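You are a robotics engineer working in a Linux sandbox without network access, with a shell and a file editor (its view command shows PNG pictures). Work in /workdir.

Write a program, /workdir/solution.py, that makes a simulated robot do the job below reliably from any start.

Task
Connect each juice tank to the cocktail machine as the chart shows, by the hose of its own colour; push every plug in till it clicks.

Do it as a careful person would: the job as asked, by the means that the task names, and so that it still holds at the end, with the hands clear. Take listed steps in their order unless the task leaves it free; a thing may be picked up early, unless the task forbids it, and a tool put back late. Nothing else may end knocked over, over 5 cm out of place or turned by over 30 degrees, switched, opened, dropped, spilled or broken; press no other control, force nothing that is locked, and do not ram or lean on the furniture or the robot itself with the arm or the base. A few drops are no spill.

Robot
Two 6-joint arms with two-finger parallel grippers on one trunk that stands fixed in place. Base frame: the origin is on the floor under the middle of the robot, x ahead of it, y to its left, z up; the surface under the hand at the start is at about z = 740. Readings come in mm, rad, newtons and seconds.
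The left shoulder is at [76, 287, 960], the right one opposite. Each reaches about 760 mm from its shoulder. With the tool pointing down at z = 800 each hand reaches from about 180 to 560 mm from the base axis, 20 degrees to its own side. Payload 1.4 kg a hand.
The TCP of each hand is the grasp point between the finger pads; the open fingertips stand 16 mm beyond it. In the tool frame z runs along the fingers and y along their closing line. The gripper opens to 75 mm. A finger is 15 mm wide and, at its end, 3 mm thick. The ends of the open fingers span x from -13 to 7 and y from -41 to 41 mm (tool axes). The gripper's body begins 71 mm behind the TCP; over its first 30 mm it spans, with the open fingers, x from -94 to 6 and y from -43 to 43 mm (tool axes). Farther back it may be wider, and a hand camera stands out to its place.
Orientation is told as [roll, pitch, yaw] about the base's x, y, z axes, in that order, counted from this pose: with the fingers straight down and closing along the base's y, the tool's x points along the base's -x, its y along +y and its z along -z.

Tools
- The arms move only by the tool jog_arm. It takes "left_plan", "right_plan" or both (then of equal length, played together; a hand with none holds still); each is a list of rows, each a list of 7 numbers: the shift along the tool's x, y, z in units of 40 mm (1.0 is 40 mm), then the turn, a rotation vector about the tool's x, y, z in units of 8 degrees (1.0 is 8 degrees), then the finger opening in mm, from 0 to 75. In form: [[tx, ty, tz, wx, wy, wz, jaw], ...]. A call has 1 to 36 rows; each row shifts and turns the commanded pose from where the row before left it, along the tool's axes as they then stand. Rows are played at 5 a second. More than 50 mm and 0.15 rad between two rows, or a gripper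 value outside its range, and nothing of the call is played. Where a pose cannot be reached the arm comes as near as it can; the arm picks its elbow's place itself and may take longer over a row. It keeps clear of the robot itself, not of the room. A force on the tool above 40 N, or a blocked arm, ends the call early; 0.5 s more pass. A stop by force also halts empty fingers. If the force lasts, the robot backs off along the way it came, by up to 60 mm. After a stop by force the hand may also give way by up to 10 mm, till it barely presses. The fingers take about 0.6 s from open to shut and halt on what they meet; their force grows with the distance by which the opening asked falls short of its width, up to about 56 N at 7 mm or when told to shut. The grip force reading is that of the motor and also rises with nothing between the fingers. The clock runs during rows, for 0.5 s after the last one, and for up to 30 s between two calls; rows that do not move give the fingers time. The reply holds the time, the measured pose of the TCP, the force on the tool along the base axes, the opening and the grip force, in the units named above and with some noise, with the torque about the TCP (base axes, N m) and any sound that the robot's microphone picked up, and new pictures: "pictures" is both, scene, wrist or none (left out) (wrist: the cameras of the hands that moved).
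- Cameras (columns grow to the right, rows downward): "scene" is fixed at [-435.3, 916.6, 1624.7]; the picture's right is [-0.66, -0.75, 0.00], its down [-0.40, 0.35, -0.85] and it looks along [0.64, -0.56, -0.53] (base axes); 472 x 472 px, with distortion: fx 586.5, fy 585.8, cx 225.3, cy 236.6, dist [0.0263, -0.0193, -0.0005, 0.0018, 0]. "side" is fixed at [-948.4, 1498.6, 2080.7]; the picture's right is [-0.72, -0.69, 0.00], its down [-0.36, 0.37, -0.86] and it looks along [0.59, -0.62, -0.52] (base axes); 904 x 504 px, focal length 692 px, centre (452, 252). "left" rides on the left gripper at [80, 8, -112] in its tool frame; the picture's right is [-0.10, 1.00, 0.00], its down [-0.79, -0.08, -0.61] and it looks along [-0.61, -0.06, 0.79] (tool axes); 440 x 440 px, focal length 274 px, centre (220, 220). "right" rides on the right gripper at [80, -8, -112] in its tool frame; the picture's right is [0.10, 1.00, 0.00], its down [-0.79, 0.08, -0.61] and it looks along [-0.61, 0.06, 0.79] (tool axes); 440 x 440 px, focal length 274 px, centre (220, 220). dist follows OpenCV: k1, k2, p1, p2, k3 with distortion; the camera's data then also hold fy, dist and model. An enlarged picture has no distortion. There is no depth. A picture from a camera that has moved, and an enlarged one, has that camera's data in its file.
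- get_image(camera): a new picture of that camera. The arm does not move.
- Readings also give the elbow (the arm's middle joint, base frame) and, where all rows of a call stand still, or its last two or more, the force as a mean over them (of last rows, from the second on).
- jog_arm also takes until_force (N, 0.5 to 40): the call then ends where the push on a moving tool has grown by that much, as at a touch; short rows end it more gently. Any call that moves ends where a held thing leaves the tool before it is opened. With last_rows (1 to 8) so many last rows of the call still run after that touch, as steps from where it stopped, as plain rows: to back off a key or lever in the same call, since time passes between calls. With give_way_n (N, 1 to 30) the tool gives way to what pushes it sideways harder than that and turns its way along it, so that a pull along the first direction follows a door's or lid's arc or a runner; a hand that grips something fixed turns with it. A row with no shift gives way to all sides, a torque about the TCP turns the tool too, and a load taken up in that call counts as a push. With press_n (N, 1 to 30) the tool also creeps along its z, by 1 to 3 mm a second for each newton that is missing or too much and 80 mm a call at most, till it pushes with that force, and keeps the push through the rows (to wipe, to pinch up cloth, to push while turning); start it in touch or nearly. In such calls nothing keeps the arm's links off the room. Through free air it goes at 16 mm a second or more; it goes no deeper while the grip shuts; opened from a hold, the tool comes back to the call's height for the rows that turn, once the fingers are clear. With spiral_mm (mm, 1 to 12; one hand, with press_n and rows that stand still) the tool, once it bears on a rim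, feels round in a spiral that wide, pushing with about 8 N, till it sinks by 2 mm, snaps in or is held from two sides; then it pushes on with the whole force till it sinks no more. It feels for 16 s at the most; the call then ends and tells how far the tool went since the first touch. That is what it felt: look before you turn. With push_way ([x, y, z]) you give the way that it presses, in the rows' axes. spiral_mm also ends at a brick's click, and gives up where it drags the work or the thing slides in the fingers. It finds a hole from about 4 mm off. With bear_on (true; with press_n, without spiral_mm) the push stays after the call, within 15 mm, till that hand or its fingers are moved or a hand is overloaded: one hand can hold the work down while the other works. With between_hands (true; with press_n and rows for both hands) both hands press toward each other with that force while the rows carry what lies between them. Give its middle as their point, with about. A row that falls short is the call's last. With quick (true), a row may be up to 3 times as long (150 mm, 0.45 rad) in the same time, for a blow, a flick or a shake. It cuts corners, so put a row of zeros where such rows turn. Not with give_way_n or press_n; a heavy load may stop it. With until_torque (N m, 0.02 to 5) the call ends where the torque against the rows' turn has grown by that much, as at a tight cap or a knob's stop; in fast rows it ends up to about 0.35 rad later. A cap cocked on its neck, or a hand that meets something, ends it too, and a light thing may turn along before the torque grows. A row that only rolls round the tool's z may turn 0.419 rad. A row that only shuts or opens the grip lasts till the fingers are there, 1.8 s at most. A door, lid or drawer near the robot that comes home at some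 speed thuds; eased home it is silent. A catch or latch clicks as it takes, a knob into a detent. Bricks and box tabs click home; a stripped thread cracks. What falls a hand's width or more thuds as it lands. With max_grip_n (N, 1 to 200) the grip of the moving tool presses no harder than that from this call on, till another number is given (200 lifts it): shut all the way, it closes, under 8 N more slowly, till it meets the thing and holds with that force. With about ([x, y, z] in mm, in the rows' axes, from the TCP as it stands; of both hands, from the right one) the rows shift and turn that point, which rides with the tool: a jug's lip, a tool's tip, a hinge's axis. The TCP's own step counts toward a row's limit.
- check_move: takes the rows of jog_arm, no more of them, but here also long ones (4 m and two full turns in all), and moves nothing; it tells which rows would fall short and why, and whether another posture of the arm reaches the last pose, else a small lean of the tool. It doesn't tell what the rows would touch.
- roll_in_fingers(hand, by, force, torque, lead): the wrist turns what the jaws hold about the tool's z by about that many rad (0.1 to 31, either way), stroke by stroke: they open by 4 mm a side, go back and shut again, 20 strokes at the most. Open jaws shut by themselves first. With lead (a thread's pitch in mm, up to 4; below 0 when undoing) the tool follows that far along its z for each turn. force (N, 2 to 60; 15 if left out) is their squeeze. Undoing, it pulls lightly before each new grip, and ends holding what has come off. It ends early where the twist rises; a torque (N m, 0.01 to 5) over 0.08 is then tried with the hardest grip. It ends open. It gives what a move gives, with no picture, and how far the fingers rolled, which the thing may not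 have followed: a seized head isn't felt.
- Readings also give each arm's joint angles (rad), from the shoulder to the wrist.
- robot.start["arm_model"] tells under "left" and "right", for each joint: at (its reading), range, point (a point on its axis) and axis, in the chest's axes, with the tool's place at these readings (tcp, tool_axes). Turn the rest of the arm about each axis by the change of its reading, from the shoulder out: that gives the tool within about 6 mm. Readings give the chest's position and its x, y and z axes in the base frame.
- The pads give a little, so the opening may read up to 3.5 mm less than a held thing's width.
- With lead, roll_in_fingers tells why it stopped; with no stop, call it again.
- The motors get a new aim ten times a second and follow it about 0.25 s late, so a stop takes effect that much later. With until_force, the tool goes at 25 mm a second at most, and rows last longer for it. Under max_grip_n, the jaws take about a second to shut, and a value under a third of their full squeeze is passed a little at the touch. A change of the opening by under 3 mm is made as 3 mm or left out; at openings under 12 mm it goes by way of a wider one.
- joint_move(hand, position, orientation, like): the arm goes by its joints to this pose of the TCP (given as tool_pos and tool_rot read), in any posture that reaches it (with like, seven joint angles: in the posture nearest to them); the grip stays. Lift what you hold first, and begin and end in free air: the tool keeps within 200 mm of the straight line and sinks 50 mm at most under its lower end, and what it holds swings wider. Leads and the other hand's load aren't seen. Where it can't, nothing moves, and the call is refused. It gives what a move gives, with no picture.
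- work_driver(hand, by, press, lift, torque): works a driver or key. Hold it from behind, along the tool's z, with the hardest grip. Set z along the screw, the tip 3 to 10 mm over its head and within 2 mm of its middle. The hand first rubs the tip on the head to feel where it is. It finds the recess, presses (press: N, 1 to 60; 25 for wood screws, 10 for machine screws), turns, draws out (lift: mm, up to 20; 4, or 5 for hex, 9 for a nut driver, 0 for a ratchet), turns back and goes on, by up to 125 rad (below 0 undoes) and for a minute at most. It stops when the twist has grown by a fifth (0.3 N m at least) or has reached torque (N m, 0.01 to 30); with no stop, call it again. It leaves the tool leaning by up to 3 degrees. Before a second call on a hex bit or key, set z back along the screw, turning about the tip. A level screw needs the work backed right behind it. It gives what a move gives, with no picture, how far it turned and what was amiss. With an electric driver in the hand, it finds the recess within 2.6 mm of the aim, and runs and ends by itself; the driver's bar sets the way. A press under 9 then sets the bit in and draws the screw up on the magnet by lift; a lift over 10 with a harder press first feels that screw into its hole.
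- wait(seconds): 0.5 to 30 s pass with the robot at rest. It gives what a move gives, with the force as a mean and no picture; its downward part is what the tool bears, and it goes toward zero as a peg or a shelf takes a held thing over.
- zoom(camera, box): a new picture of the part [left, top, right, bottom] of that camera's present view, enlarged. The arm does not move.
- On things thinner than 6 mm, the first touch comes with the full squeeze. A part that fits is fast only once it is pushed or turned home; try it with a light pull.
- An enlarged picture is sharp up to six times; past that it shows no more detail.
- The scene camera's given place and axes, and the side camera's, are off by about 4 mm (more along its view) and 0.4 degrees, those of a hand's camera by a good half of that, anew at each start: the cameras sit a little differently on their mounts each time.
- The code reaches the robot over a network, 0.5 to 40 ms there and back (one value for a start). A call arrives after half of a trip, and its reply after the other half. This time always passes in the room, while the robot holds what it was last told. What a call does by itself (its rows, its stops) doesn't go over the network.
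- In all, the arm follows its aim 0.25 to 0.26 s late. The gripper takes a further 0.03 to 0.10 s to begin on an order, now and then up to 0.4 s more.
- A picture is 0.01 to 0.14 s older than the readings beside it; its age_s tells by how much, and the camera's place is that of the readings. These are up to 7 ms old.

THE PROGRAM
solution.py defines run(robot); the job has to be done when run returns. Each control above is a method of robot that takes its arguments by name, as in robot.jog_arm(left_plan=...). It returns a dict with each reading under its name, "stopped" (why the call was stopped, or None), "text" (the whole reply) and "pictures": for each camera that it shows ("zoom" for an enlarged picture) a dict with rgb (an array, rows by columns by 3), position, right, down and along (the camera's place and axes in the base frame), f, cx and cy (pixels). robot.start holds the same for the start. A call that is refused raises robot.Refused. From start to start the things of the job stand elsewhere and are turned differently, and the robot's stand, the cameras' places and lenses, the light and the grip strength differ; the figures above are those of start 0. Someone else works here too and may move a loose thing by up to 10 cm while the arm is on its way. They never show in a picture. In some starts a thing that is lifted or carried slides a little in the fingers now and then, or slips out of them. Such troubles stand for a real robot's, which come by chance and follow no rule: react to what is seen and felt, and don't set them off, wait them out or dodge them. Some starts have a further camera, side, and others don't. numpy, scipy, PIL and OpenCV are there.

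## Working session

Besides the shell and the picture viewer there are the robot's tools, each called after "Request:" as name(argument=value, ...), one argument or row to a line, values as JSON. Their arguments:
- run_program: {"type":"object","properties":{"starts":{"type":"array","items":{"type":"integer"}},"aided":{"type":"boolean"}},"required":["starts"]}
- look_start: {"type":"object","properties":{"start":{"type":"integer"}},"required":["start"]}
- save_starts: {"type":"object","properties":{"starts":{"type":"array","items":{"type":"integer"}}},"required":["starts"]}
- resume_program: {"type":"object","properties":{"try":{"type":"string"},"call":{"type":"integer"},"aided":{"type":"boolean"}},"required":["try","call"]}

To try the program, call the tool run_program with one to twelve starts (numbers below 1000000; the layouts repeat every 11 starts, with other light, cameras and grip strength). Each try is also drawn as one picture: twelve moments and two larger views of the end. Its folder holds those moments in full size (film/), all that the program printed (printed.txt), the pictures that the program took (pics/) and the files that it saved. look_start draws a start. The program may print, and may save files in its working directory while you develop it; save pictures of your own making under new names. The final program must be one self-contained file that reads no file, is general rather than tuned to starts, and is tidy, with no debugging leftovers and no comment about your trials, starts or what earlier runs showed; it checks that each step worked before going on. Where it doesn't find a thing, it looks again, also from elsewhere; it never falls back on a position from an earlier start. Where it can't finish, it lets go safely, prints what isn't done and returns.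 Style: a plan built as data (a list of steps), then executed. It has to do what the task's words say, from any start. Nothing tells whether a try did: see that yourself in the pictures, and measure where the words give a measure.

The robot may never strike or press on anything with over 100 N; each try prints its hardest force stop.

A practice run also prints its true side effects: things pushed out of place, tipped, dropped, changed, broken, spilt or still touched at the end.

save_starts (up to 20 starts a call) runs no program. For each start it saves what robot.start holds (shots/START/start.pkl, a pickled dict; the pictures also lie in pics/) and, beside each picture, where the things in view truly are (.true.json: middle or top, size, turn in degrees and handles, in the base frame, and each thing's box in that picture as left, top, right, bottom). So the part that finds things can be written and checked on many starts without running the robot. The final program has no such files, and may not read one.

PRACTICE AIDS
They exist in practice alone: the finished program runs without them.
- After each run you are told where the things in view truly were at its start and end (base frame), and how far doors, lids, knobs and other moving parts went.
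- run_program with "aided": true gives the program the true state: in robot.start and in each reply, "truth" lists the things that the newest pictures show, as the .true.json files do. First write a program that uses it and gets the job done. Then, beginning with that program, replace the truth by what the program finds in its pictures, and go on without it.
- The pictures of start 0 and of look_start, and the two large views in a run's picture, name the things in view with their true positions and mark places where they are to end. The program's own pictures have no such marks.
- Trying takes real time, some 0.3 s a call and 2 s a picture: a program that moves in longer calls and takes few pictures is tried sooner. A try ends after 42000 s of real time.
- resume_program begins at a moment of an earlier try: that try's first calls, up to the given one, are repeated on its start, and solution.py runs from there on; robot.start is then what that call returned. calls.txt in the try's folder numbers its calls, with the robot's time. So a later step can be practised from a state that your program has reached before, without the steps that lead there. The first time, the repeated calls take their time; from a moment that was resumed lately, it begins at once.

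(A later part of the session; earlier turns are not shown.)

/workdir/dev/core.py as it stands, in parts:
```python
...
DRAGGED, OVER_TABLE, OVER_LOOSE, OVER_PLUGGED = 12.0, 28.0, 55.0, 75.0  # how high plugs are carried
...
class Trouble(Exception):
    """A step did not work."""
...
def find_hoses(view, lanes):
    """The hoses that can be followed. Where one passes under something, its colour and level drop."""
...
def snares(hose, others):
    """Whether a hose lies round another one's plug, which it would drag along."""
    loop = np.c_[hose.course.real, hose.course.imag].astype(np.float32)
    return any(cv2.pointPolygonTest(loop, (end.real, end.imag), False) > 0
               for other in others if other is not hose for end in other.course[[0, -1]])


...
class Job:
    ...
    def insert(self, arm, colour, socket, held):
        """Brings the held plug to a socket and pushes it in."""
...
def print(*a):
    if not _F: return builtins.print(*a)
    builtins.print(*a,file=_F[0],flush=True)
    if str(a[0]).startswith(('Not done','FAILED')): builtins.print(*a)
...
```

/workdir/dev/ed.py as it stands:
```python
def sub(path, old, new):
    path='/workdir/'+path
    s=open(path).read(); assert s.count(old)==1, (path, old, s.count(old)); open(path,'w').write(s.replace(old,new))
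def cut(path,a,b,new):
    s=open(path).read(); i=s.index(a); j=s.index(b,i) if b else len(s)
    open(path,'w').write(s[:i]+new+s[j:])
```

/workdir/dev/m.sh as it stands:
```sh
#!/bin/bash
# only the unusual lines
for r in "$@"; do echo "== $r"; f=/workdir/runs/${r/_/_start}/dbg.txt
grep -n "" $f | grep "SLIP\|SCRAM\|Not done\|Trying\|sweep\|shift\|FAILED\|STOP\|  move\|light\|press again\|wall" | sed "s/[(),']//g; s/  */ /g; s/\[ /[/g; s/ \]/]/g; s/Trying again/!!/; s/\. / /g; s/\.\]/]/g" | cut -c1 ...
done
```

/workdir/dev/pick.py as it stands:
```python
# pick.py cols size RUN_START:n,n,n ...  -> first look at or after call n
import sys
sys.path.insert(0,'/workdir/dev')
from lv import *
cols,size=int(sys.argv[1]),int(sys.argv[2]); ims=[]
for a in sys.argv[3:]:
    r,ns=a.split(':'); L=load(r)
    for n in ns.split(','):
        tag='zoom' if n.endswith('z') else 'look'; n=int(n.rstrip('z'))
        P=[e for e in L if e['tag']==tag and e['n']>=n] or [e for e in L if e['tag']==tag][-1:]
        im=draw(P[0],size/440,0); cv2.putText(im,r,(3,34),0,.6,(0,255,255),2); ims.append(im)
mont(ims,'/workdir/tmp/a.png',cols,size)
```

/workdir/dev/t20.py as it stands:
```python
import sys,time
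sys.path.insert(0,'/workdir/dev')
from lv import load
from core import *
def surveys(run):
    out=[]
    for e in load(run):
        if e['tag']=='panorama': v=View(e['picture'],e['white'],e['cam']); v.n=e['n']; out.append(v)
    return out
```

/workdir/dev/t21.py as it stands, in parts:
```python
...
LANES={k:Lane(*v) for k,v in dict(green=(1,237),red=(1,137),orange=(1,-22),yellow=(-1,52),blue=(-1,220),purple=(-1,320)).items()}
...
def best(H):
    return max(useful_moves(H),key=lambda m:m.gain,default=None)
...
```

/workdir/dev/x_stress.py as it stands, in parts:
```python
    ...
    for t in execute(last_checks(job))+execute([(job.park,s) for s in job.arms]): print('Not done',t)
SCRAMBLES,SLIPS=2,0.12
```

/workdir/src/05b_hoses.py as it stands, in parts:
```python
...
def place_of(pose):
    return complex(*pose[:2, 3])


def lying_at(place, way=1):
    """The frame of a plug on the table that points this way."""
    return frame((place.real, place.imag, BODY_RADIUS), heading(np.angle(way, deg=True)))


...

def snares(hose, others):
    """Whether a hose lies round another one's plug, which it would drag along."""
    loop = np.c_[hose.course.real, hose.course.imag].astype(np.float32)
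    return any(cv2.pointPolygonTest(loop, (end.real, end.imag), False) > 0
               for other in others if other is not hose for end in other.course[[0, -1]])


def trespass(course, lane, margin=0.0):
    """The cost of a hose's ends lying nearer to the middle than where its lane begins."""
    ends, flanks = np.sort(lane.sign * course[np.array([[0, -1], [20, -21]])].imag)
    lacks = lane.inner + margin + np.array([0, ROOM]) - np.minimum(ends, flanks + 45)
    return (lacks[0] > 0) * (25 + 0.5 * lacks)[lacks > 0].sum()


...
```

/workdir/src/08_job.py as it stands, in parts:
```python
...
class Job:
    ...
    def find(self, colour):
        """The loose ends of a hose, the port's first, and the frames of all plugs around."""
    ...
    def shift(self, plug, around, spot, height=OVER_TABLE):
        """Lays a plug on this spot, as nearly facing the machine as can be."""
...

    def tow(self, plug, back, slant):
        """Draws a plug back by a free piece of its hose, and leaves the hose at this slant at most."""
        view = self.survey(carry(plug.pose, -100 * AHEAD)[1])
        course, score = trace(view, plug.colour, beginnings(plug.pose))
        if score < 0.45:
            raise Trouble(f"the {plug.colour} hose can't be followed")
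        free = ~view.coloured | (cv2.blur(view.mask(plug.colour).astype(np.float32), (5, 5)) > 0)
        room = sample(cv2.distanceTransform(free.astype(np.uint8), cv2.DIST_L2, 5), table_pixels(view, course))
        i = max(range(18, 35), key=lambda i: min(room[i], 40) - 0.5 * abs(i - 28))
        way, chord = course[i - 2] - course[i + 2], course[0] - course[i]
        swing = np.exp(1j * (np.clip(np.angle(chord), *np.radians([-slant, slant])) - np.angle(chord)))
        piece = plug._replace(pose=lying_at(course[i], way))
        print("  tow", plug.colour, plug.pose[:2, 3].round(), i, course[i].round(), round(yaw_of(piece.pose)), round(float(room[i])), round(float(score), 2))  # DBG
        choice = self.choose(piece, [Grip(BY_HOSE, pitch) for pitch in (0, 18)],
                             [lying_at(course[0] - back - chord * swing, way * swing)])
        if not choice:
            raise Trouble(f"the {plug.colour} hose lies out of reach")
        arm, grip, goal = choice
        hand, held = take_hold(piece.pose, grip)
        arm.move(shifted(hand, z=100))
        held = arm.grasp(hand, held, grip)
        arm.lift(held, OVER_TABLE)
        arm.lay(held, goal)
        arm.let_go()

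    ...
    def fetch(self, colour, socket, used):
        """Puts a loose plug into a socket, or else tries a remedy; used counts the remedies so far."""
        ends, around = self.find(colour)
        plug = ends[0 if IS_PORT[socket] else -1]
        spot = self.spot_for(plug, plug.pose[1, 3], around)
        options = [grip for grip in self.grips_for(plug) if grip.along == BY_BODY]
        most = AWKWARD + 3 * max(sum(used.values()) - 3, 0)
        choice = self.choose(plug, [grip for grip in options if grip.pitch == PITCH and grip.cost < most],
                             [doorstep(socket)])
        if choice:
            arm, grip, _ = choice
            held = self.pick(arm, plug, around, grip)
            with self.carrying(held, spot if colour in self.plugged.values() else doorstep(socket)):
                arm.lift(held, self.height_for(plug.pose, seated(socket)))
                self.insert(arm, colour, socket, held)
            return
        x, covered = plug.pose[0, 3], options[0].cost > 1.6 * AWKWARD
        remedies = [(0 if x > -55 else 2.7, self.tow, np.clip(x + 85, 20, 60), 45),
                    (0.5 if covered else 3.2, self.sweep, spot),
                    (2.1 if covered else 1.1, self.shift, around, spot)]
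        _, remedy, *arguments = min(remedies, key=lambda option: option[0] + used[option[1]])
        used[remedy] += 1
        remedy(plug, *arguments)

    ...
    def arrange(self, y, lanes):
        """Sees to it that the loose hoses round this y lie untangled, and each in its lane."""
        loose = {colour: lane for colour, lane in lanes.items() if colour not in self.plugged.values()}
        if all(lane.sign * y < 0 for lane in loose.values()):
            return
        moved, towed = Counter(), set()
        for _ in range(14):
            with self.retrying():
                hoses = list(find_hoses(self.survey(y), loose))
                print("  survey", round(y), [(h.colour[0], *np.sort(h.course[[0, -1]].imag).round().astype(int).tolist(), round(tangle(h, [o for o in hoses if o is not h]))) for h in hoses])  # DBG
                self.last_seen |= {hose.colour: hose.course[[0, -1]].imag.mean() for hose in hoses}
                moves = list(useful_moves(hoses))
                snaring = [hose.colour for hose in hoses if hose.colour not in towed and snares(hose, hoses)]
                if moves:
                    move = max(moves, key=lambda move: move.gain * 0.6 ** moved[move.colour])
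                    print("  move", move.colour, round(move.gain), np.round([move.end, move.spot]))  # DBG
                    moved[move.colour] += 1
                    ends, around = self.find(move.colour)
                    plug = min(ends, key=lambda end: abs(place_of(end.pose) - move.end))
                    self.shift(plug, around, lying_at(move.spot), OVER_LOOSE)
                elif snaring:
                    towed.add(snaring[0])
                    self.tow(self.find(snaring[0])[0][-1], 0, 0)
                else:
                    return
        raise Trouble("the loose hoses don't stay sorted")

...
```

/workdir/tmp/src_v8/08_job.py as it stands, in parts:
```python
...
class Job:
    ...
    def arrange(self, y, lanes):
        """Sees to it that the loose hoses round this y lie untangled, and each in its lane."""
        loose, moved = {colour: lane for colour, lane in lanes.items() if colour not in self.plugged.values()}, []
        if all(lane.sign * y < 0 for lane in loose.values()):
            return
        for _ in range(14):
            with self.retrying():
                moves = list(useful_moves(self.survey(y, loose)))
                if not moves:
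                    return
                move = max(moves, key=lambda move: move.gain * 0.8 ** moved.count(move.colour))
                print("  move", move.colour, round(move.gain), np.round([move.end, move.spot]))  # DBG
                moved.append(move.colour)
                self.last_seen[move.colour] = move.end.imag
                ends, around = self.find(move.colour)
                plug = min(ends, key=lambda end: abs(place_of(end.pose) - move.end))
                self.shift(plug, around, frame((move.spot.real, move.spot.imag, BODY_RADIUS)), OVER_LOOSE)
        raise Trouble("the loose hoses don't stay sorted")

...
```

```bash
cd /workdir; sed -i 's/\\|sweep/\\|  tow\\|STEP conn\\|sweep/' dev/m.sh; cp dev/m.sh dev/m2.sh; sed -i 's/\\|STEP conn//' dev/m.sh; dev/m2.sh 029_5 030_2 031_3; grep survey runs/030_start2/dbg.txt | cut -c1-160; cat dev/pan.py
```

```text
== 029_5
1:STEP connect [yellow 9] call 5
4: tow yellow [-29 -42] 28 -165-28j -28 59 0.74
23:wall 2444
== 030_2
4: tow red [-43 354] 29 -144+454j -22 13 0.66
11: move green 29 [-124.+358.j -70.+434.j]
13: shift green [-125 357] 26 to [-70 434]
20: move green 190 [-83.+320.j -110.+356.j]
22: shift green [-84 319] -22 to [-110 356]
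28: STOP None chest axes: [[1.0 0.0 0.0] [0.0 1.0 0.0] [0.0 0.0 1.0]]
32: move yellow 56 [-127 -40.j -70.-124.j]
34: shift yellow [-127 -40] -14 to [-70 -124]
41: move yellow 49 [-104.-11.j -70.-71.j]
43: shift yellow [-106 -10] 24 to [-70 -71]
50:wall 1382
== 031_3
1:STEP connect [purple 11] call 5
18:!!: the purple plug has slid in the fingers.
33:STEP connect [blue 10] call 88
48:STEP connect [yellow 9] call 126
52: tow yellow [-33 126] 34 -191+115j 66 40 0.68
67: STOP stopped in row 11 right hand: the held thing left the tool; the commanded pose is
68:!!: the right arm was stopped on its way.
72: shift yellow [-80 147] 36 to [-60 152]
89:!!: the right hand is held off its goal by [4 23 8] mm.
99:!!: the yellow hose cant be followed.
109: sweep yellow [-38 84] 70
119: sweep yellow [-60 72] 80
125: tow yellow [-24 104] 32 -115+152j 69 11 0.55
129:!!: the fingers didnt get their hold.
132: sweep yellow [-28 26] -25
137: tow yellow [-43 -18] 19 -24+70j -117 42 0.66
138:!!: the yellow hose lies out of reach.
143: shift yellow [-43 -18] -75 to [-80 -43]
150:!!: the fingers didnt get their hold.
155: sweep yellow [-46 -21] -25
158: shift yellow [-55 -37] -80 to [-80 -47]
169: shift yellow [-74 -37] -82 to [-80 -42]
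178:FAILED the yellow plug isnt home in its tank
179:wall 5053
  survey 280 [('o', 13, 70, 0), ('r', 276, 355, 0), ('g', 364, 430, 0)]
  survey 280 [('o', 13, 70, 0), ('r', 226, 340, 200), ('g', 318, 358, 235)]
  survey 280 [('o', 13, 70, 0), ('r', 283, 353, 220), ('g', 320, 434, 200)]
  survey 280 [('o', 14, 71, 0), ('r', 267, 351, 0), ('g', 353, 426, 0)]
  survey 0 [('o', 14, 71, 0), ('y', -40, 9, 0), ('b', -291, -240, 0)]
  survey 0 [('o', 16, 70, 0), ('y', -127, -11, 0), ('b', -292, -241, 0)]
  survey 0 [('o', 15, 70, 0), ('y', -127, -74, 0), ('b', -292, -241, 0)]
# pan.py cols scale RUN_START:i,j,k ...  panoramas with traces
import sys
sys.path.insert(0,'/workdir/dev')
from t21 import *
cols,sc=int(sys.argv[1]),float(sys.argv[2]); ims=[]
for a in sys.argv[3:]:
    r,ns=a.split(':'); V=surveys(r)
    for i in eval(ns+','):
        v=V[i]; H=list(find_hoses(v,LANES)); m=best(H); im=cv2.resize(paint(v,H,[m] if m else []),None,fx=sc,fy=sc,interpolation=cv2.INTER_AREA); cv2.putText(im,f'{r} {i} n{v.n}',(3,im.shape[0]-6),0,.5,(0,255,255),1); ims.append(im)
        print(r,i,describe(H),{c[0]:x for c,x in v.scores.items() if x})
ims+=[ims[0]*0]*(-len(ims)%cols)
cv2.imwrite('/workdir/tmp/a.png',np.vstack([np.hstack(ims[i:i+cols]) for i in range(0,len(ims),cols)]))
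```

```bash
cd /workdir && python3 dev/pan.py 2 0.8 030_2:0,1,2,3 | cut -c1-200
```

```text
030_2 0  {'g': (2, 1.39), 'r': (2, 1.43), 'o': (2, 1.53), 'y': (1, 0.0), 'b': (0, 0.0), 'p': (0, 0.0)}
030_2 1  {'g': (2, 1.37), 'r': (2, 1.42), 'o': (2, 1.53), 'y': (1, 0.0), 'b': (0, 0.0), 'p': (0, 0.0)}
030_2 2 gr=1(.00,.94)(.00,.90)(.00,.00) {'g': (2, 1.44), 'r': (2, 1.4), 'o': (2, 1.53), 'y': (1, 0.0), 'b': (0, 0.0), 'p': (0, 0.0)}
030_2 3 gr=1(.00,.92)(.00,.95)(.92,.00) {'g': (2, 1.36), 'r': (2, 1.41), 'o': (2, 1.52), 'y': (1, 0.0), 'b': (0, 0.0), 'p': (0, 0.0)}
```

View /workdir/tmp/a.png

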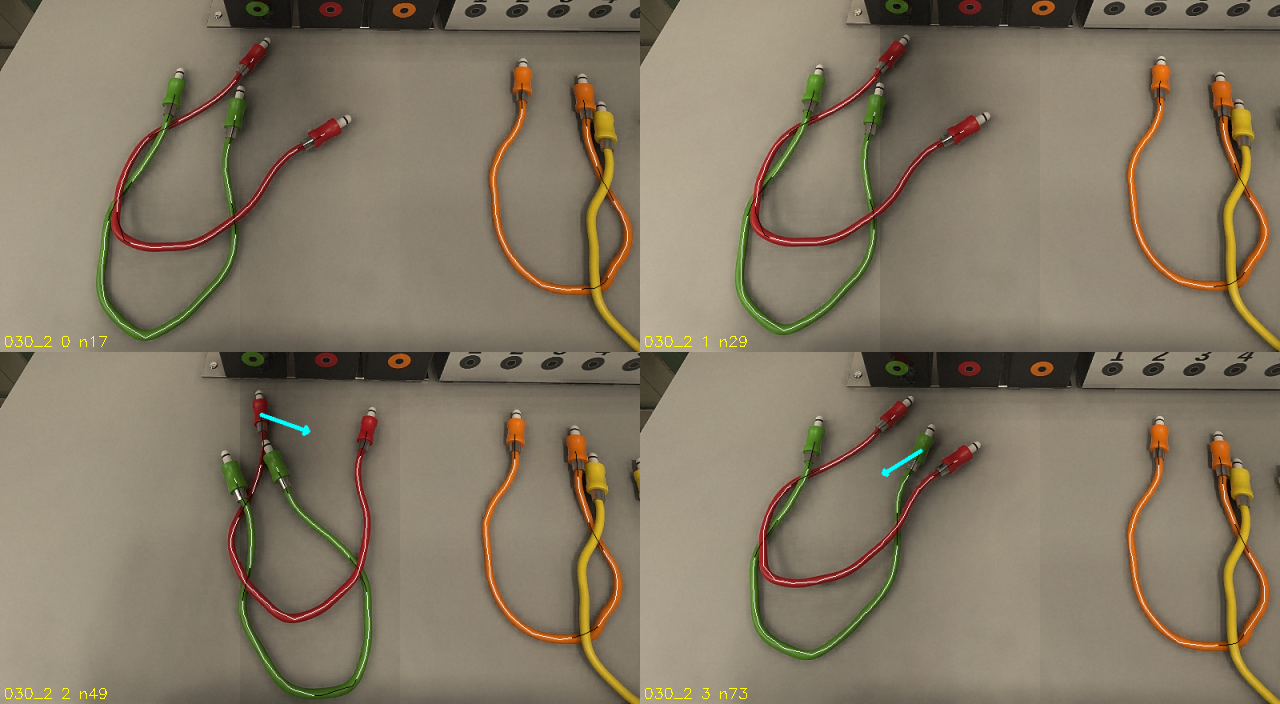

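```bash
cd /workdir && cat > dev/t30.py <<'EOF'
import sys
sys.path.insert(0,'/workdir/dev')
from t21 import *
from multiprocessing import Pool
def f(r):
    out=[]
    for i,v in enumerate(surveys(r)):
        if v.n>600: break
        H=list(find_hoses(v,LANES)); s=[h.colour[0] for h in H if snares(h,H)]
        if s: out.append((i,v.n,''.join(s),'mv' if best(H) else 'REST'))
    return r,out
with Pool(6) as p:
    for r,o in p.map(f,sys.argv[1:]): print(r,o)
EOF
nproc; time python3 dev/t30.py 026_{110..120} 027_{0..10} 2>&1 | tr -d "'," | cut -c1-220
```

```text
2
026_110 [(4 146 o mv)]
026_111 []
026_112 []
026_113 []
026_114 [(2 106 p mv)]
026_115 [(6 192 o mv) (7 216 o mv)]
026_116 [(0 58 y mv) (1 83 y mv) (2 107 y mv) (3 133 y mv) (7 216 o mv)]
026_117 [(1 82 b mv)]
026_118 [(0 58 p mv)]
026_119 []
026_120 []
027_0 [(0 140 b mv) (7 312 o mv)]
027_1 []
027_2 [(3 193 r mv) (4 217 r mv) (5 241 r mv) (6 265 r mv) (7 293 r mv) (8 315 r mv) (9 339 r REST) (13 411 r REST) (14 465 r REST) (16 562 r mv) (17 588 r mv)]
027_3 [(2 184 b mv) (3 211 b mv) (4 242 b REST)]
027_4 [(1 151 b mv) (2 174 b mv) (3 203 b mv) (4 227 b mv) (5 262 bp mv) (6 291 b mv)]
027_5 [(5 235 r mv) (6 261 r mv)]
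027_6 [(5 253 r mv) (6 277 r mv) (9 347 o mv)]
027_7 [(1 150 b mv) (4 215 r REST) (6 239 r REST) (7 309 r REST)]
027_8 [(0 127 p mv) (1 151 p mv)]
027_9 [(2 156 b mv) (3 180 b mv) (7 511 b mv)]
027_10 [(0 132 b mv) (1 156 b REST)]
real	2m9.614s
user	4m9.470s
sys	0m4.485s
```

```bash
cd /workdir && python3 dev/pick.py 4 320 031_3:130,175,230,290,400,500,560,640 && sed -n '48,72p;158,179p' runs/031_start3/dbg.txt | cut -c1-150
```

```text
STEP connect ['yellow', 9] call 126
  scan -190 True []
  scan -73 True []
  scan -73 True [('y', -33, 126, -6, 0.7)]
  tow yellow [-33. 126.] 34 (-191+115j) 66 40 0.68
  down n154 [-185.4  113.2   19.9] p1 F [-1.  1.  2.] o 27.0 [ 5.8 -1.5  2.9]
  down n155 [-184.9  112.4   17.2] p2 F [ 0. -0.  2.] o 27.0 [ 6.6 -2.4  0.2]
  shut n156 [-186.2  112.6   16.6] p2 F [0. 0. 3.] o 5.6
  lifted n157 [-186.   112.3   36.2] p2 F [-1. -0. -2.] o 5.6
  laid n158 [-232.8  111.6   19.6] p3 F [ 2. -1.  2.] o 5.6
  scan -190 True []
  scan 126 True [('y', -95, 159, 28, 1.0)]
  hover [-95.06 159.35   9.08] 25 0 0.55 True -2.0 46.0 0.0 -0.0 27.0 0.0 3.0
  down n189 [-101.2  156.2   26.5] p47 F [-2. -2.  5.] o 27.2 [ 4.1  1.8 10.2]
  down n190 [-100.8  157.5   25.2] p48 F [-1. -1.  6.] o 27.2 [4.5 3.2 9. ]
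  down n191 [-101.4  158.2   22.6] p50 F [-1. -1.  6.] o 27.2 [4.1 4.  6.7]
  down n192 [-101.5  158.3   21.3] p51 F [-2. -1.  8.] o 27.2 [4.1 4.2 5.5]
  shut n193 [-100.7  158.7   21.4] p51 F [-1. -1.  8.] o 15.1
  lifted n194 [-102.8  150.9   66.3] p49 F [ 1. -0. -4.] o 15.1
   STOP stopped in row 11 (right hand): the held thing left the tool; the commanded pose is now the measured one stopped in row 11 (right hand): the h
Trying again: the right arm was stopped on its way.
  scan -190 True []
  scan -70 True [('y', -80, 153, 171, 0.3)]
  scan -70 True [('y', -80, 147, 36, 1.0)]
  shift yellow [-80. 147.] 36 to [-60. 152.]
  shift yellow [-55. -37.] -80 to [-80. -47.]
  hover [-55.38 -37.1    8.68] -79 -2 0.72 True -27.0 18.0 0.0 15.0 36.0 1.0 66.0
  down n610 [-61.   -4.4  31.8] p18 F [3. 1. 5.] o 36.0 [ 1.6  3.2 13.7]
  down n611 [-58.4  -5.4  27.4] p18 F [4. 2. 6.] o 35.8 [4.5 2.3 9.3]
  down n612 [-58.1  -5.8  25.9] p18 F [4. 3. 8.] o 35.8 [4.9 1.9 7.9]
  down n613 [-58.4  -5.5  25.1] p18 F [ 3.  2. 10.] o 35.8 [4.8 2.4 7. ]
  shut n614 [-52.3  -1.6  23.9] p19 F [4. 2. 8.] o 10.4
  lifted n615 [-51.4  -0.   27.5] p20 F [ 7.  3. -1.] o 10.1
  laid n616 [-78.9 -25.8  33.7] p27 F [ 5.  3. -2.] o 8.3
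  scan -190 True [('y', -74, -37, -82, 0.7)]
  scan -37 True [('y', -74, -37, -82, 1.0)]
  shift yellow [-74. -37.] -82 to [-80. -42.]
  hover [-74.38 -37.8    8.55] -82 1 0.93 True -27.0 18.0 0.0 15.0 36.0 1.0 55.0
  down n640 [-76.4  -3.3  32. ] p17 F [-1.  0.  5.] o 35.8 [ 3.6  4.8 13.9]
  down n641 [-75.7  -3.7  26.8] p17 F [2. 3. 7.] o 35.8 [4.4 4.5 8.6]
  down n642 [-76.1  -3.9  25.8] p17 F [2. 2. 9.] o 36.0 [4.3 4.4 7.7]
  down n643 [-75.7  -4.3  24.4] p17 F [ 1.  2. 11.] o 36.0 [4.9 4.1 6.3]
  shut n644 [-71.    0.1  23.4] p17 F [2. 2. 8.] o 5.8
  lifted n645 [-68.8   1.7  25.8] p17 F [1. 2. 0.] o 5.6
  laid n646 [-89.3 -28.3  30.7] p20 F [ 4.  3. -0.] o 5.6
FAILED the yellow plug isn't home in its tank
wall 5053
```

View /workdir/tmp/a.png

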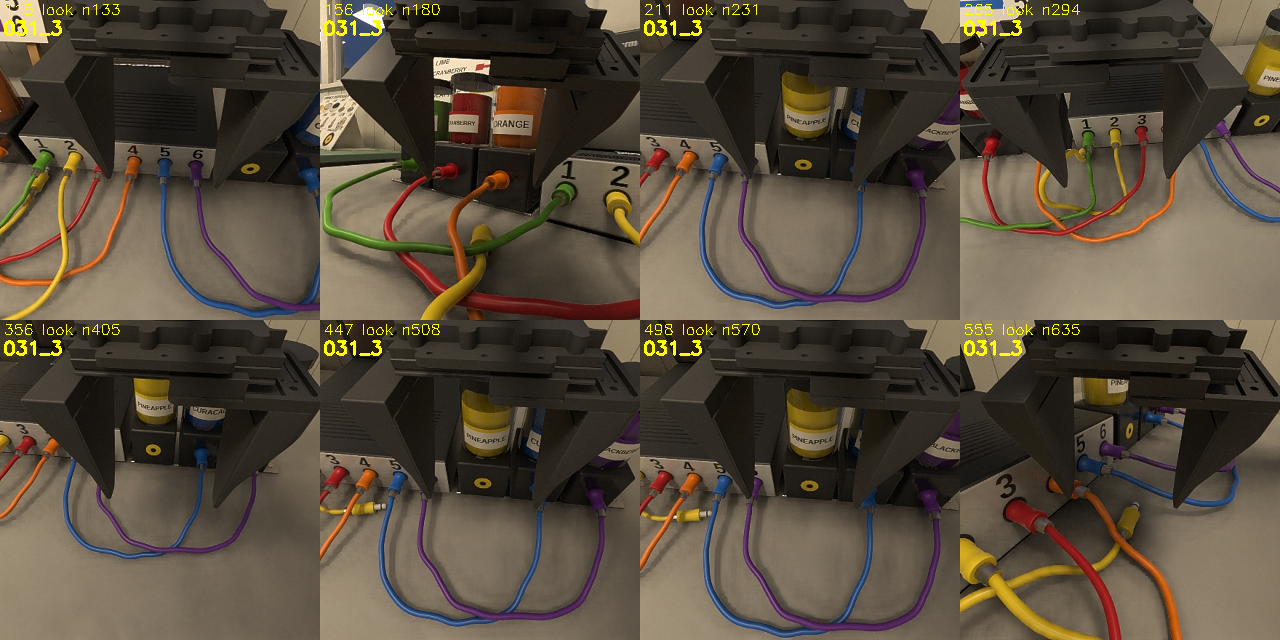

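```bash
cd /workdir && python3 - <<'EOF'
import sys; sys.path.insert(0,'dev')
from ed import *
cut('src/05b_hoses.py','def snares(','def trespass(','')
sub('src/08_job.py','''        moved, towed = Counter(), set()
''','''        moved = Counter()
''')
cut('src/08_job.py','                snaring = [','        raise Trouble("the loose hoses don','''                if not moves:
                    return
                move = max(moves, key=lambda move: move.gain * 0.6 ** moved[move.colour])
                print("  move", move.colour, round(move.gain), np.round([move.end, move.spot]))  # DBG
                moved[move.colour] += 1
                ends, around = self.find(move.colour)
                plug = min(ends, key=lambda end: abs(place_of(end.pose) - move.end))
                self.shift(plug, around, lying_at(move.spot), OVER_LOOSE)
''')
sub('src/08_job.py','''    def tow(self, plug, back, slant):
        """Draws a plug back by a free piece of its hose, and leaves the hose at this slant at most."""''','''    def tow(self, plug, back):
        """Draws a plug this far back by a free piece of its hose."""''')
sub('src/08_job.py','''np.clip(np.angle(chord), *np.radians([-slant, slant]))''','''np.clip(np.angle(chord), -np.pi / 4, np.pi / 4)''')
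sub('src/08_job.py','''self.tow, np.clip(x + 85, 20, 60), 45),''','''self.tow, np.clip(x + 85, 20, 60)),''')
sub('dev/x_stress.py','SCRAMBLES,SLIPS=2,0.12','SCRAMBLES,SLIPS=3,0.04')
EOF
rm -rf tmp/src_v9; cp -r src tmp/src_v9; ./build.sh dev/x_stress.py && python3 -c "import solution"
```

```text
(no output)
```

Request:
run_program(
  starts=[11,12,13,14,15,16,17,18,19,31,32],
  aided=true,
)

```text
start 11: the program ran to its end; ended at 1484 s after 1103 calls; force stops 0; side effects: none; picture: runs/032_start11/film.png
truly, at the start (base frame, mm): green hose middle [289.0, 388.0, 744.0]; green hose plug middle [406.0, 392.0, 748.0], turned -103.0 degrees; green hose plug middle [393.0, 334.0, 748.0], turned -103.0 degrees; red hose middle [295.0, 146.0, 746.0]; red hose plug middle [394.0, 209.0, 748.0], turned -72.0 degrees; red hose plug middle [412.0, 150.0, 748.0], turned -74.0 degrees; orange hose middle [296.0, 66.0, 746.0]; orange hose plug middle [410.0, 44.0, 749.0], turned -115.0 degrees; orange hose plug middle [389.0, -6.0, 748.0], turned -114.0 degrees; yellow hose middle [275.0, -219.0, 751.0]; yellow hose plug middle [389.0, -182.0, 750.0], turned -55.0 degrees; yellow hose plug middle [343.0, -117.0, 748.0], turned -49.0 degrees; blue hose middle [262.0, -259.0, 744.0]; blue hose plug middle [378.0, -278.0, 748.0], turned -84.0 degrees; blue hose plug middle [372.0, -223.0, 749.0], turned -86.0 degrees; purple hose middle [258.0, -395.0, 744.0]
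truly, at the end (base frame, mm): green hose middle [370.0, 213.0, 767.0]; green hose plug middle [476.0, 323.0, 780.0], turned -91.0 degrees; green hose plug middle [466.0, 87.0, 780.0], turned -94.0 degrees; red hose middle [368.0, 126.0, 766.0]; red hose plug middle [473.0, 243.0, 780.0], turned -91.0 degrees; red hose plug middle [463.0, -3.0, 780.0], turned -94.0 degrees; orange hose middle [360.0, 61.0, 763.0]; orange hose plug middle [469.0, 163.0, 780.0], turned -91.0 degrees; orange hose plug middle [461.0, -49.0, 780.0], turned -93.0 degrees; yellow hose middle [360.0, -83.0, 766.0]; yellow hose plug middle [453.0, -216.0, 780.0], turned -93.0 degrees; yellow hose plug middle [464.0, 41.0, 780.0], turned -91.0 degrees; blue hose middle [348.0, -189.0, 764.0]; blue hose plug middle [450.0, -296.0, 780.0], turned -93.0 degrees; blue hose plug middle [459.0, -94.0, 780.0], turned -92.0 degrees; purple hose middle [349.0, -252.0, 766.0]

start 12: the program ran to its end; ended at 1922 s after 1406 calls; force stops 0; side effects: none; picture: runs/032_start12/film.png
truly, at the start (base frame, mm): green hose middle [253.0, 306.0, 744.0]; green hose plug middle [368.0, 330.0, 748.0], turned -93.0 degrees; green hose plug middle [365.0, 271.0, 748.0], turned -93.0 degrees; red hose middle [281.0, 180.0, 746.0]; red hose plug middle [389.0, 204.0, 748.0], turned -92.0 degrees; red hose plug middle [395.0, 183.0, 749.0], turned -76.0 degrees; orange hose middle [304.0, 89.0, 744.0]; orange hose plug middle [419.0, 105.0, 748.0], turned -97.0 degrees; orange hose plug middle [415.0, 48.0, 748.0], turned -96.0 degrees; yellow hose middle [329.0, 33.0, 751.0]; yellow hose plug middle [428.0, -20.0, 749.0], turned 53.0 degrees; yellow hose plug middle [428.0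, 10.0, 750.0], turned 88.0 degrees; blue hose middle [269.0, -161.0, 744.0]; blue hose plug middle [373.0, -221.0, 748.0], turned -106.0 degrees; blue hose plug middle [380.0, -168.0, 748.0], turned -111.0 degrees; purple hose middle [281.0, -337.0, 744.0]
truly, at the end (base frame, mm): green hose middle [385.0, 227.0, 765.0]; green hose plug middle [492.0, 337.0, 780.0], turned -92.0 degrees; green hose plug middle [481.0, 101.0, 780.0], turned -94.0 degrees; red hose middle [383.0, 140.0, 765.0]; red hose plug middle [488.0, 257.0, 780.0], turned -91.0 degrees; red hose plug middle [476.0, 11.0, 780.0], turned -94.0 degrees; orange hose middle [375.0, 75.0, 762.0]; orange hose plug middle [484.0, 177.0, 780.0], turned -92.0 degrees; orange hose plug middle [474.0, -34.0, 780.0], turned -94.0 degrees; yellow hose middle [375.0, -70.0, 768.0]; yellow hose plug middle [478.0, 55.0, 780.0], turned 89.0 degrees; yellow hose plug middle [465.0, -201.0, 780.0], turned 86.0 degrees; blue hose middle [360.0, -174.0, 764.0]; blue hose plug middle [462.0, -282.0, 780.0], turned -94.0 degrees; blue hose plug middle [472.0, -80.0, 780.0], turned -92.0 degrees; purple hose middle [361.0, -237.0, 766.0]

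start 13: the program ran to its end; ended at 1307 s after 989 calls; force stops 0; side effects: none; picture: runs/032_start13/film.png
truly, at the start (base frame, mm): green hose middle [250.0, 377.0, 747.0]; green hose plug middle [349.0, 350.0, 751.0], turned 85.0 degrees; green hose plug middle [340.0, 314.0, 749.0], turned 47.0 degrees; red hose middle [282.0, 221.0, 744.0]; red hose plug middle [391.0, 261.0, 748.0], turned -86.0 degrees; red hose plug middle [398.0, 201.0, 748.0], turned -84.0 degrees; orange hose middle [290.0, 88.0, 744.0]; orange hose plug middle [407.0, 84.0, 748.0], turned -107.0 degrees; orange hose plug middle [390.0, 27.0, 748.0], turned -107.0 degrees; yellow hose middle [258.0, -47.0, 744.0]; yellow hose plug middle [370.0, -81.0, 748.0], turned -93.0 degrees; yellow hose plug middle [373.0, -22.0, 748.0], turned -93.0 degrees; blue hose middle [268.0, -178.0, 744.0]; blue hose plug middle [367.0, -242.0, 748.0], turned -108.0 degrees; blue hose plug middle [385.0, -185.0, 748.0], turned -108.0 degrees; purple hose middle [291.0, -418.0, 744.0]
truly, at the end (base frame, mm): green hose middle [359.0, 248.0, 770.0]; green hose plug middle [463.0, 129.0, 780.0], turned 90.0 degrees; green hose plug middle [457.0, 366.0, 780.0], turned 93.0 degrees; red hose middle [363.0, 161.0, 766.0]; red hose plug middle [459.0, 286.0, 780.0], turned -87.0 degrees; red hose plug middle [465.0, 39.0, 780.0], turned -90.0 degrees; orange hose middle [359.0, 96.0, 764.0]; orange hose plug middle [461.0, 206.0, 780.0], turned -87.0 degrees; orange hose plug middle [466.0, -6.0, 780.0], turned -89.0 degrees; yellow hose middle [369.0, -47.0, 767.0]; yellow hose plug middle [470.0, -173.0, 780.0], turned -89.0 degrees; yellow hose plug middle [464.0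, 83.0, 780.0], turned -87.0 degrees; blue hose middle [363.0, -154.0, 765.0]; blue hose plug middle [472.0, -254.0, 780.0], turned -89.0 degrees; blue hose plug middle [467.0, -52.0, 780.0], turned -88.0 degrees; purple hose middle [369.0, -216.0, 766.0]

start 14: the program ran to its end; ended at 1430 s after 1108 calls; force stops 0; side effects: none; picture: runs/032_start14/film.png
truly, at the start (base frame, mm): green hose middle [297.0, 370.0, 744.0]; green hose plug middle [403.0, 420.0, 748.0], turned -79.0 degrees; green hose plug middle [414.0, 361.0, 748.0], turned -79.0 degrees; red hose middle [277.0, 157.0, 744.0]; red hose plug middle [375.0, 221.0, 748.0], turned -72.0 degrees; red hose plug middle [394.0, 164.0, 748.0], turned -72.0 degrees; orange hose middle [301.0, 19.0, 744.0]; orange hose plug middle [397.0, 87.0, 748.0], turned -70.0 degrees; orange hose plug middle [418.0, 30.0, 748.0], turned -70.0 degrees; yellow hose middle [281.0, -97.0, 744.0]; yellow hose plug middle [398.0, -104.0, 748.0], turned -79.0 degrees; yellow hose plug middle [387.0, -45.0, 748.0], turned -79.0 degrees; blue hose middle [286.0, -235.0, 746.0]; blue hose plug middle [363.0, -153.0, 749.0], turned -28.0 degrees; blue hose plug middle [338.0, -136.0, 748.0], turned -43.0 degrees; purple hose middle [284.0, -269.0, 746.0]
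truly, at the end (base frame, mm): green hose middle [359.0, 258.0, 765.0]; green hose plug middle [459.0, 374.0, 780.0], turned -88.0 degrees; green hose plug middle [461.0, 137.0, 780.0], turned -91.0 degrees; red hose middle [361.0, 170.0, 764.0]; red hose plug middle [459.0, 294.0, 780.0], turned -88.0 degrees; red hose plug middle [462.0, 47.0, 780.0], turned -91.0 degrees; orange hose middle [357.0, 105.0, 762.0]; orange hose plug middle [461.0, 214.0, 780.0], turned -88.0 degrees; orange hose plug middle [463.0, 2.0, 780.0], turned -90.0 degrees; yellow hose middle [365.0, -38.0, 767.0]; yellow hose plug middle [465.0, -166.0, 780.0], turned -90.0 degrees; yellow hose plug middle [462.0, 91.0, 780.0], turned -88.0 degrees; blue hose middle [357.0, -144.0, 765.0]; blue hose plug middle [465.0, -246.0, 780.0], turned -90.0 degrees; blue hose plug middle [463.0, -44.0, 780.0], turned -89.0 degrees; purple hose middle [362.0, -207.0, 767.0]

start 15: the program ran to its end; ended at 1596 s after 1367 calls; force stops 0; side effects: none; picture: runs/032_start15/film.png
truly, at the start (base frame, mm): green hose middle [276.0, 410.0, 744.0]; green hose plug middle [394.0, 403.0, 748.0], turned -108.0 degrees; green hose plug middle [375.0, 346.0, 748.0], turned -108.0 degrees; red hose middle [276.0, 170.0, 744.0]; red hose plug middle [381.0, 222.0, 748.0], turned -78.0 degrees; red hose plug middle [393.0, 164.0, 748.0], turned -78.0 degrees; orange hose middle [238.0, 43.0, 744.0]; orange hose plug middle [350.0, 79.0, 748.0], turned -87.0 degrees; orange hose plug middle [353.0, 20.0, 748.0], turned -87.0 degrees; yellow hose middle [285.0, -116.0, 751.0]; yellow hose plug middle [393.0, -80.0, 749.0], turned -58.0 degrees; yellow hose plug middle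 [375.0, -44.0, 749.0], turned -65.0 degrees; blue hose middle [294.0, -150.0, 756.0]; blue hose plug middle [414.0, -183.0, 749.0], turned -94.0 degrees; blue hose plug middle [402.0, -115.0, 750.0], turned -90.0 degrees; purple hose middle [292.0, -212.0, 749.0]
truly, at the end (base frame, mm): green hose middle [349.0, 259.0, 766.0]; green hose plug middle [446.0, 377.0, 780.0], turned -87.0 degrees; green hose plug middle [454.0, 140.0, 780.0], turned -89.0 degrees; red hose middle [354.0, 171.0, 766.0]; red hose plug middle [449.0, 297.0, 780.0], turned -86.0 degrees; red hose plug middle [458.0, 51.0, 780.0], turned -89.0 degrees; orange hose middle [351.0, 107.0, 763.0]; orange hose plug middle [452.0, 217.0, 780.0], turned -87.0 degrees; orange hose plug middle [459.0, 5.0, 780.0], turned -89.0 degrees; yellow hose middle [363.0, -38.0, 768.0]; yellow hose plug middle [465.0, -162.0, 780.0], turned -89.0 degrees; yellow hose plug middle [456.0, 95.0, 780.0], turned -87.0 degrees; blue hose middle [358.0, -143.0, 765.0]; blue hose plug middle [468.0, -242.0, 780.0], turned -88.0 degrees; blue hose plug middle [461.0, -40.0, 780.0], turned -87.0 degrees; purple hose middle [364.0, -206.0, 766.0]

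start 16: the program ran to its end; ended at 1384 s after 1050 calls; force stops 0; side effects: none; picture: runs/032_start16/film.png
truly, at the start (base frame, mm): green hose middle [288.0, 340.0, 744.0]; green hose plug middle [400.0, 375.0, 748.0], turned -87.0 degrees; green hose plug middle [402.0, 316.0, 748.0], turned -87.0 degrees; red hose middle [302.0, 219.0, 746.0]; red hose plug middle [413.0, 269.0, 748.0], turned -78.0 degrees; red hose plug middle [413.0, 216.0, 749.0], turned -75.0 degrees; orange hose middle [298.0, 127.0, 746.0]; orange hose plug middle [412.0, 118.0, 748.0], turned -109.0 degrees; orange hose plug middle [402.0, 74.0, 748.0], turned -104.0 degrees; yellow hose middle [260.0, -11.0, 744.0]; yellow hose plug middle [357.0, -78.0, 748.0], turned -110.0 degrees; yellow hose plug middle [377.0, -21.0, 748.0], turned -110.0 degrees; blue hose middle [298.0, -201.0, 744.0]; blue hose plug middle [403.0, -252.0, 748.0], turned -101.0 degrees; blue hose plug middle [415.0, -194.0, 748.0], turned -101.0 degrees; purple hose middle [254.0, -324.0, 744.0]
truly, at the end (base frame, mm): green hose middle [368.0, 203.0, 764.0]; green hose plug middle [476.0, 312.0, 780.0], turned -92.0 degrees; green hose plug middle [462.0, 76.0, 780.0], turned -95.0 degrees; red hose middle [365.0, 116.0, 763.0]; red hose plug middle [471.0, 232.0, 780.0], turned -92.0 degrees; red hose plug middle [457.0, -14.0, 780.0], turned -95.0 degrees; orange hose middle [356.0, 51.0, 761.0]; orange hose plug middle [466.0, 152.0, 780.0], turned -92.0 degrees; orange hose plug middle [454.0, -59.0, 780.0], turned -94.0 degrees; yellow hose middle [354.0, -92.0, 767.0]; yellow hose plug middle [444.0, -226.0, 780.0], turned -94.0 degrees; yellow hose plug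 middle [459.0, 30.0, 780.0], turned -92.0 degrees; blue hose middle [339.0, -198.0, 765.0]; blue hose plug middle [440.0, -306.0, 780.0], turned -94.0 degrees; blue hose plug middle [452.0, -105.0, 780.0], turned -93.0 degrees; purple hose middle [339.0, -261.0, 767.0]

start 17: the program ran to its end; ended at 1302 s after 968 calls; force stops 0; side effects: none; picture: runs/032_start17/film.png
truly, at the start (base frame, mm): green hose middle [303.0, 379.0, 744.0]; green hose plug middle [421.0, 383.0, 748.0], turned -103.0 degrees; green hose plug middle [408.0, 325.0, 748.0], turned -103.0 degrees; red hose middle [312.0, 216.0, 744.0]; red hose plug middle [418.0, 265.0, 748.0], turned -80.0 degrees; red hose plug middle [429.0, 207.0, 748.0], turned -80.0 degrees; orange hose middle [291.0, 37.0, 744.0]; orange hose plug middle [400.0, 90.0, 748.0], turned -78.0 degrees; orange hose plug middle [404.0, 31.0, 748.0], turned -76.0 degrees; yellow hose middle [337.0, -89.0, 752.0]; yellow hose plug middle [415.0, 5.0, 749.0], turned -23.0 degrees; yellow hose plug middle [322.0, 36.0, 749.0], turned -9.0 degrees; blue hose middle [265.0, -127.0, 744.0]; blue hose plug middle [377.0, -171.0, 748.0], turned -98.0 degrees; blue hose plug middle [378.0, -111.0, 748.0], turned -98.0 degrees; purple hose middle [254.0, -334.0, 744.0]
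truly, at the end (base frame, mm): green hose middle [361.0, 241.0, 766.0]; green hose plug middle [462.0, 355.0, 780.0], turned -89.0 degrees; green hose plug middle [462.0, 119.0, 780.0], turned -92.0 degrees; red hose middle [362.0, 153.0, 764.0]; red hose plug middle [461.0, 275.0, 780.0], turned -89.0 degrees; red hose plug middle [462.0, 29.0, 780.0], turned -92.0 degrees; orange hose middle [357.0, 89.0, 762.0]; orange hose plug middle [462.0, 195.0, 780.0], turned -89.0 degrees; orange hose plug middle [462.0, -17.0, 780.0], turned -91.0 degrees; yellow hose middle [363.0, -55.0, 766.0]; yellow hose plug middle [461.0, -184.0, 780.0], turned -91.0 degrees; yellow hose plug middle [462.0, 73.0, 780.0], turned -89.0 degrees; blue hose middle [355.0, -161.0, 763.0]; blue hose plug middle [461.0, -264.0, 780.0], turned -90.0 degrees; blue hose plug middle [462.0, -62.0, 780.0], turned -90.0 degrees; purple hose middle [359.0, -224.0, 765.0]

start 18: the program ran to its end; ended at 1339 s after 1013 calls; force stops 1, the hardest at 40 N; side effects: none; picture: runs/032_start18/film.png
truly, at the start (base frame, mm): green hose middle [243.0, 422.0, 744.0]; green hose plug middle [350.0, 373.0, 748.0], turned -129.0 degrees; green hose plug middle [312.0, 328.0, 748.0], turned -129.0 degrees; red hose middle [328.0, 254.0, 744.0]; red hose plug middle [443.0, 272.0, 748.0], turned -96.0 degrees; red hose plug middle [437.0, 213.0, 748.0], turned -96.0 degrees; orange hose middle [256.0, 79.0, 744.0]; orange hose plug middle [362.0, 131.0, 748.0], turned -79.0 degrees; orange hose plug middle [373.0, 73.0, 748.0], turned -79.0 degrees; yellow hose middle [313.0, -108.0, 744.0]; yellow hose plug middle [436.0, -106.0, 748.0], turned -60.0 degrees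; yellow hose plug middle [406.0, -54.0, 748.0], turned -60.0 degrees; blue hose middle [251.0, -202.0, 744.0]; blue hose plug middle [364.0, -236.0, 749.0], turned -92.0 degrees; blue hose plug middle [364.0, -169.0, 748.0], turned -88.0 degrees; purple hose middle [282.0, -260.0, 746.0]
truly, at the end (base frame, mm): green hose middle [374.0, 251.0, 765.0]; green hose plug middle [474.0, 366.0, 780.0], turned -88.0 degrees; green hose plug middle [476.0, 130.0, 780.0], turned -91.0 degrees; red hose middle [377.0, 163.0, 764.0]; red hose plug middle [475.0, 286.0, 780.0], turned -88.0 degrees; red hose plug middle [477.0, 40.0, 780.0], turned -91.0 degrees; orange hose middle [372.0, 98.0, 762.0]; orange hose plug middle [476.0, 206.0, 780.0], turned -88.0 degrees; orange hose plug middle [478.0, -5.0, 780.0], turned -90.0 degrees; yellow hose middle [380.0, -39.0, 767.0]; yellow hose plug middle [479.0, -173.0, 780.0], turned -91.0 degrees; blue hose middle [372.0, -152.0, 764.0]; blue hose plug middle [480.0, -253.0, 780.0], turned -90.0 degrees; blue hose plug middle [478.0, -51.0, 780.0], turned -89.0 degrees; purple hose middle [377.0, -214.0, 766.0]; purple hose plug middle [481.0, -333.0, 780.0], turned -91.0 degrees

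start 19: the program ran to its end; ended at 1542 s after 1161 calls; force stops 0; side effects: none; picture: runs/032_start19/film.png
truly, at the start (base frame, mm): green hose middle [268.0, 338.0, 744.0]; green hose plug middle [365.0, 404.0, 748.0], turned -71.0 degrees; green hose plug middle [385.0, 347.0, 748.0], turned -71.0 degrees; red hose middle [308.0, 217.0, 747.0]; red hose plug middle [414.0, 253.0, 749.0], turned 116.0 degrees; red hose plug middle [408.0, 210.0, 751.0], turned 76.0 degrees; orange hose middle [273.0, 101.0, 744.0]; orange hose plug middle [391.0, 98.0, 748.0], turned -106.0 degrees; orange hose plug middle [375.0, 41.0, 748.0], turned -106.0 degrees; yellow hose middle [270.0, -71.0, 744.0]; yellow hose plug middle [385.0, -92.0, 748.0], turned -85.0 degrees; yellow hose plug middle [381.0, -32.0, 748.0], turned -86.0 degrees; blue hose middle [239.0, -248.0, 744.0]; blue hose plug middle [356.0, -257.0, 748.0], turned -80.0 degrees; blue hose plug middle [345.0, -198.0, 748.0], turned -80.0 degrees; purple hose middle [315.0, -260.0, 746.0]
truly, at the end (base frame, mm): green hose middle [341.0, 233.0, 765.0]; green hose plug middle [436.0, 353.0, 780.0], turned -86.0 degrees; green hose plug middle [448.0, 117.0, 780.0], turned -88.0 degrees; red hose middle [348.0, 147.0, 766.0]; red hose plug middle [453.0, 27.0, 780.0], turned 92.0 degrees; red hose plug middle [440.0, 273.0, 780.0], turned 94.0 degrees; orange hose middle [346.0, 80.0, 761.0]; orange hose plug middle [444.0, 194.0, 780.0], turned -87.0 degrees; orange hose plug middle [456.0, -18.0, 780.0], turned -88.0 degrees; yellow hose middle [359.0, -63.0, 770.0]; yellow hose plug middle [464.0, -185.0, 780.0], turned -88.0 degrees; yellow hose plug middle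 [451.0, 71.0, 780.0], turned -86.0 degrees; blue hose middle [355.0, -168.0, 767.0]; blue hose plug middle [467.0, -266.0, 780.0], turned -88.0 degrees; blue hose plug middle [458.0, -64.0, 780.0], turned -87.0 degrees; purple hose middle [363.0, -227.0, 773.0]

start 31: the program ran to its end; ended at 1472 s after 1116 calls; force stops 0; side effects: none; picture: runs/032_start31/film.png
truly, at the start (base frame, mm): green hose middle [297.0, 311.0, 744.0]; green hose plug middle [396.0, 375.0, 748.0], turned -71.0 degrees; green hose plug middle [414.0, 318.0, 748.0], turned -73.0 degrees; red hose middle [305.0, 216.0, 747.0]; red hose plug middle [413.0, 192.0, 748.0], turned -117.0 degrees; red hose plug middle [408.0, 171.0, 748.0], turned -100.0 degrees; orange hose middle [253.0, 73.0, 744.0]; orange hose plug middle [370.0, 83.0, 748.0], turned -100.0 degrees; orange hose plug middle [360.0, 24.0, 748.0], turned -100.0 degrees; yellow hose middle [252.0, -139.0, 746.0]; yellow hose plug middle [363.0, -151.0, 749.0], turned -81.0 degrees; yellow hose plug middle [365.0, -106.0, 748.0], turned -88.0 degrees; blue hose middle [278.0, -180.0, 744.0]; blue hose plug middle [367.0, -253.0, 748.0], turned -112.0 degrees; blue hose plug middle [396.0, -200.0, 748.0], turned -115.0 degrees; purple hose middle [277.0, -448.0, 744.0]
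truly, at the end (base frame, mm): green hose middle [358.0, 203.0, 766.0]; green hose plug middle [464.0, 313.0, 780.0], turned -91.0 degrees; green hose plug middle [453.0, 77.0, 780.0], turned -94.0 degrees; red hose middle [355.0, 116.0, 765.0]; red hose plug middle [460.0, 233.0, 780.0], turned -91.0 degrees; red hose plug middle [449.0, -13.0, 780.0], turned -94.0 degrees; orange hose middle [348.0, 52.0, 762.0]; orange hose plug middle [457.0, 153.0, 780.0], turned -91.0 degrees; orange hose plug middle [447.0, -58.0, 780.0], turned -93.0 degrees; yellow hose middle [347.0, -93.0, 767.0]; yellow hose plug middle [440.0, -225.0, 780.0], turned -94.0 degrees; yellow hose plug middle [451.0, 31.0, 780.0], turned -91.0 degrees; blue hose middle [334.0, -198.0, 766.0]; blue hose plug middle [436.0, -306.0, 780.0], turned -93.0 degrees; blue hose plug middle [445.0, -104.0, 780.0], turned -92.0 degrees; purple hose middle [335.0, -261.0, 767.0]

start 32: the program ran to its end; ended at 1358 s after 1040 calls; force stops 0; side effects: none; picture: runs/032_start32/film.png
truly, at the start (base frame, mm): green hose middle [300.0, 393.0, 744.0]; green hose plug middle [416.0, 376.0, 748.0], turned -113.0 degrees; green hose plug middle [392.0, 321.0, 748.0], turned -113.0 degrees; red hose middle [305.0, 185.0, 744.0]; red hose plug middle [395.0, 261.0, 748.0], turned -65.0 degrees; red hose plug middle [421.0, 206.0, 748.0], turned -66.0 degrees; orange hose middle [322.0, 67.0, 747.0]; orange hose plug middle [429.0, 106.0, 748.0], turned 117.0 degrees; orange hose plug middle [419.0, 58.0, 751.0], turned 75.0 degrees; yellow hose middle [295.0, -136.0, 744.0]; yellow hose plug middle [402.0, -98.0, 748.0], turned -56.0 degrees; yellow hose plug middle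 [382.0, -55.0, 748.0], turned -60.0 degrees; blue hose middle [292.0, -243.0, 749.0]; blue hose plug middle [411.0, -237.0, 749.0], turned -73.0 degrees; blue hose plug middle [397.0, -189.0, 748.0], turned -78.0 degrees; purple hose middle [237.0, -279.0, 744.0]
truly, at the end (base frame, mm): green hose middle [376.0, 245.0, 766.0]; green hose plug middle [478.0, 359.0, 780.0], turned -90.0 degrees; green hose plug middle [475.0, 122.0, 780.0], turned -92.0 degrees; red hose middle [376.0, 158.0, 764.0]; red hose plug middle [477.0, 279.0, 780.0], turned -89.0 degrees; red hose plug middle [474.0, 32.0, 780.0], turned -92.0 degrees; orange hose middle [371.0, 93.0, 764.0]; orange hose plug middle [473.0, -13.0, 780.0], turned 89.0 degrees; orange hose plug middle [476.0, 199.0, 780.0], turned 90.0 degrees; yellow hose middle [374.0, -49.0, 767.0]; yellow hose plug middle [471.0, -180.0, 780.0], turned -92.0 degrees; blue hose middle [362.0, -157.0, 765.0]; blue hose plug middle [469.0, -260.0, 780.0], turned -91.0 degrees; blue hose plug middle [473.0, -58.0, 780.0], turned -90.0 degrees; purple hose middle [368.0, -219.0, 768.0]; purple hose plug middle [469.0, -340.0, 780.0], turned -92.0 degrees
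```

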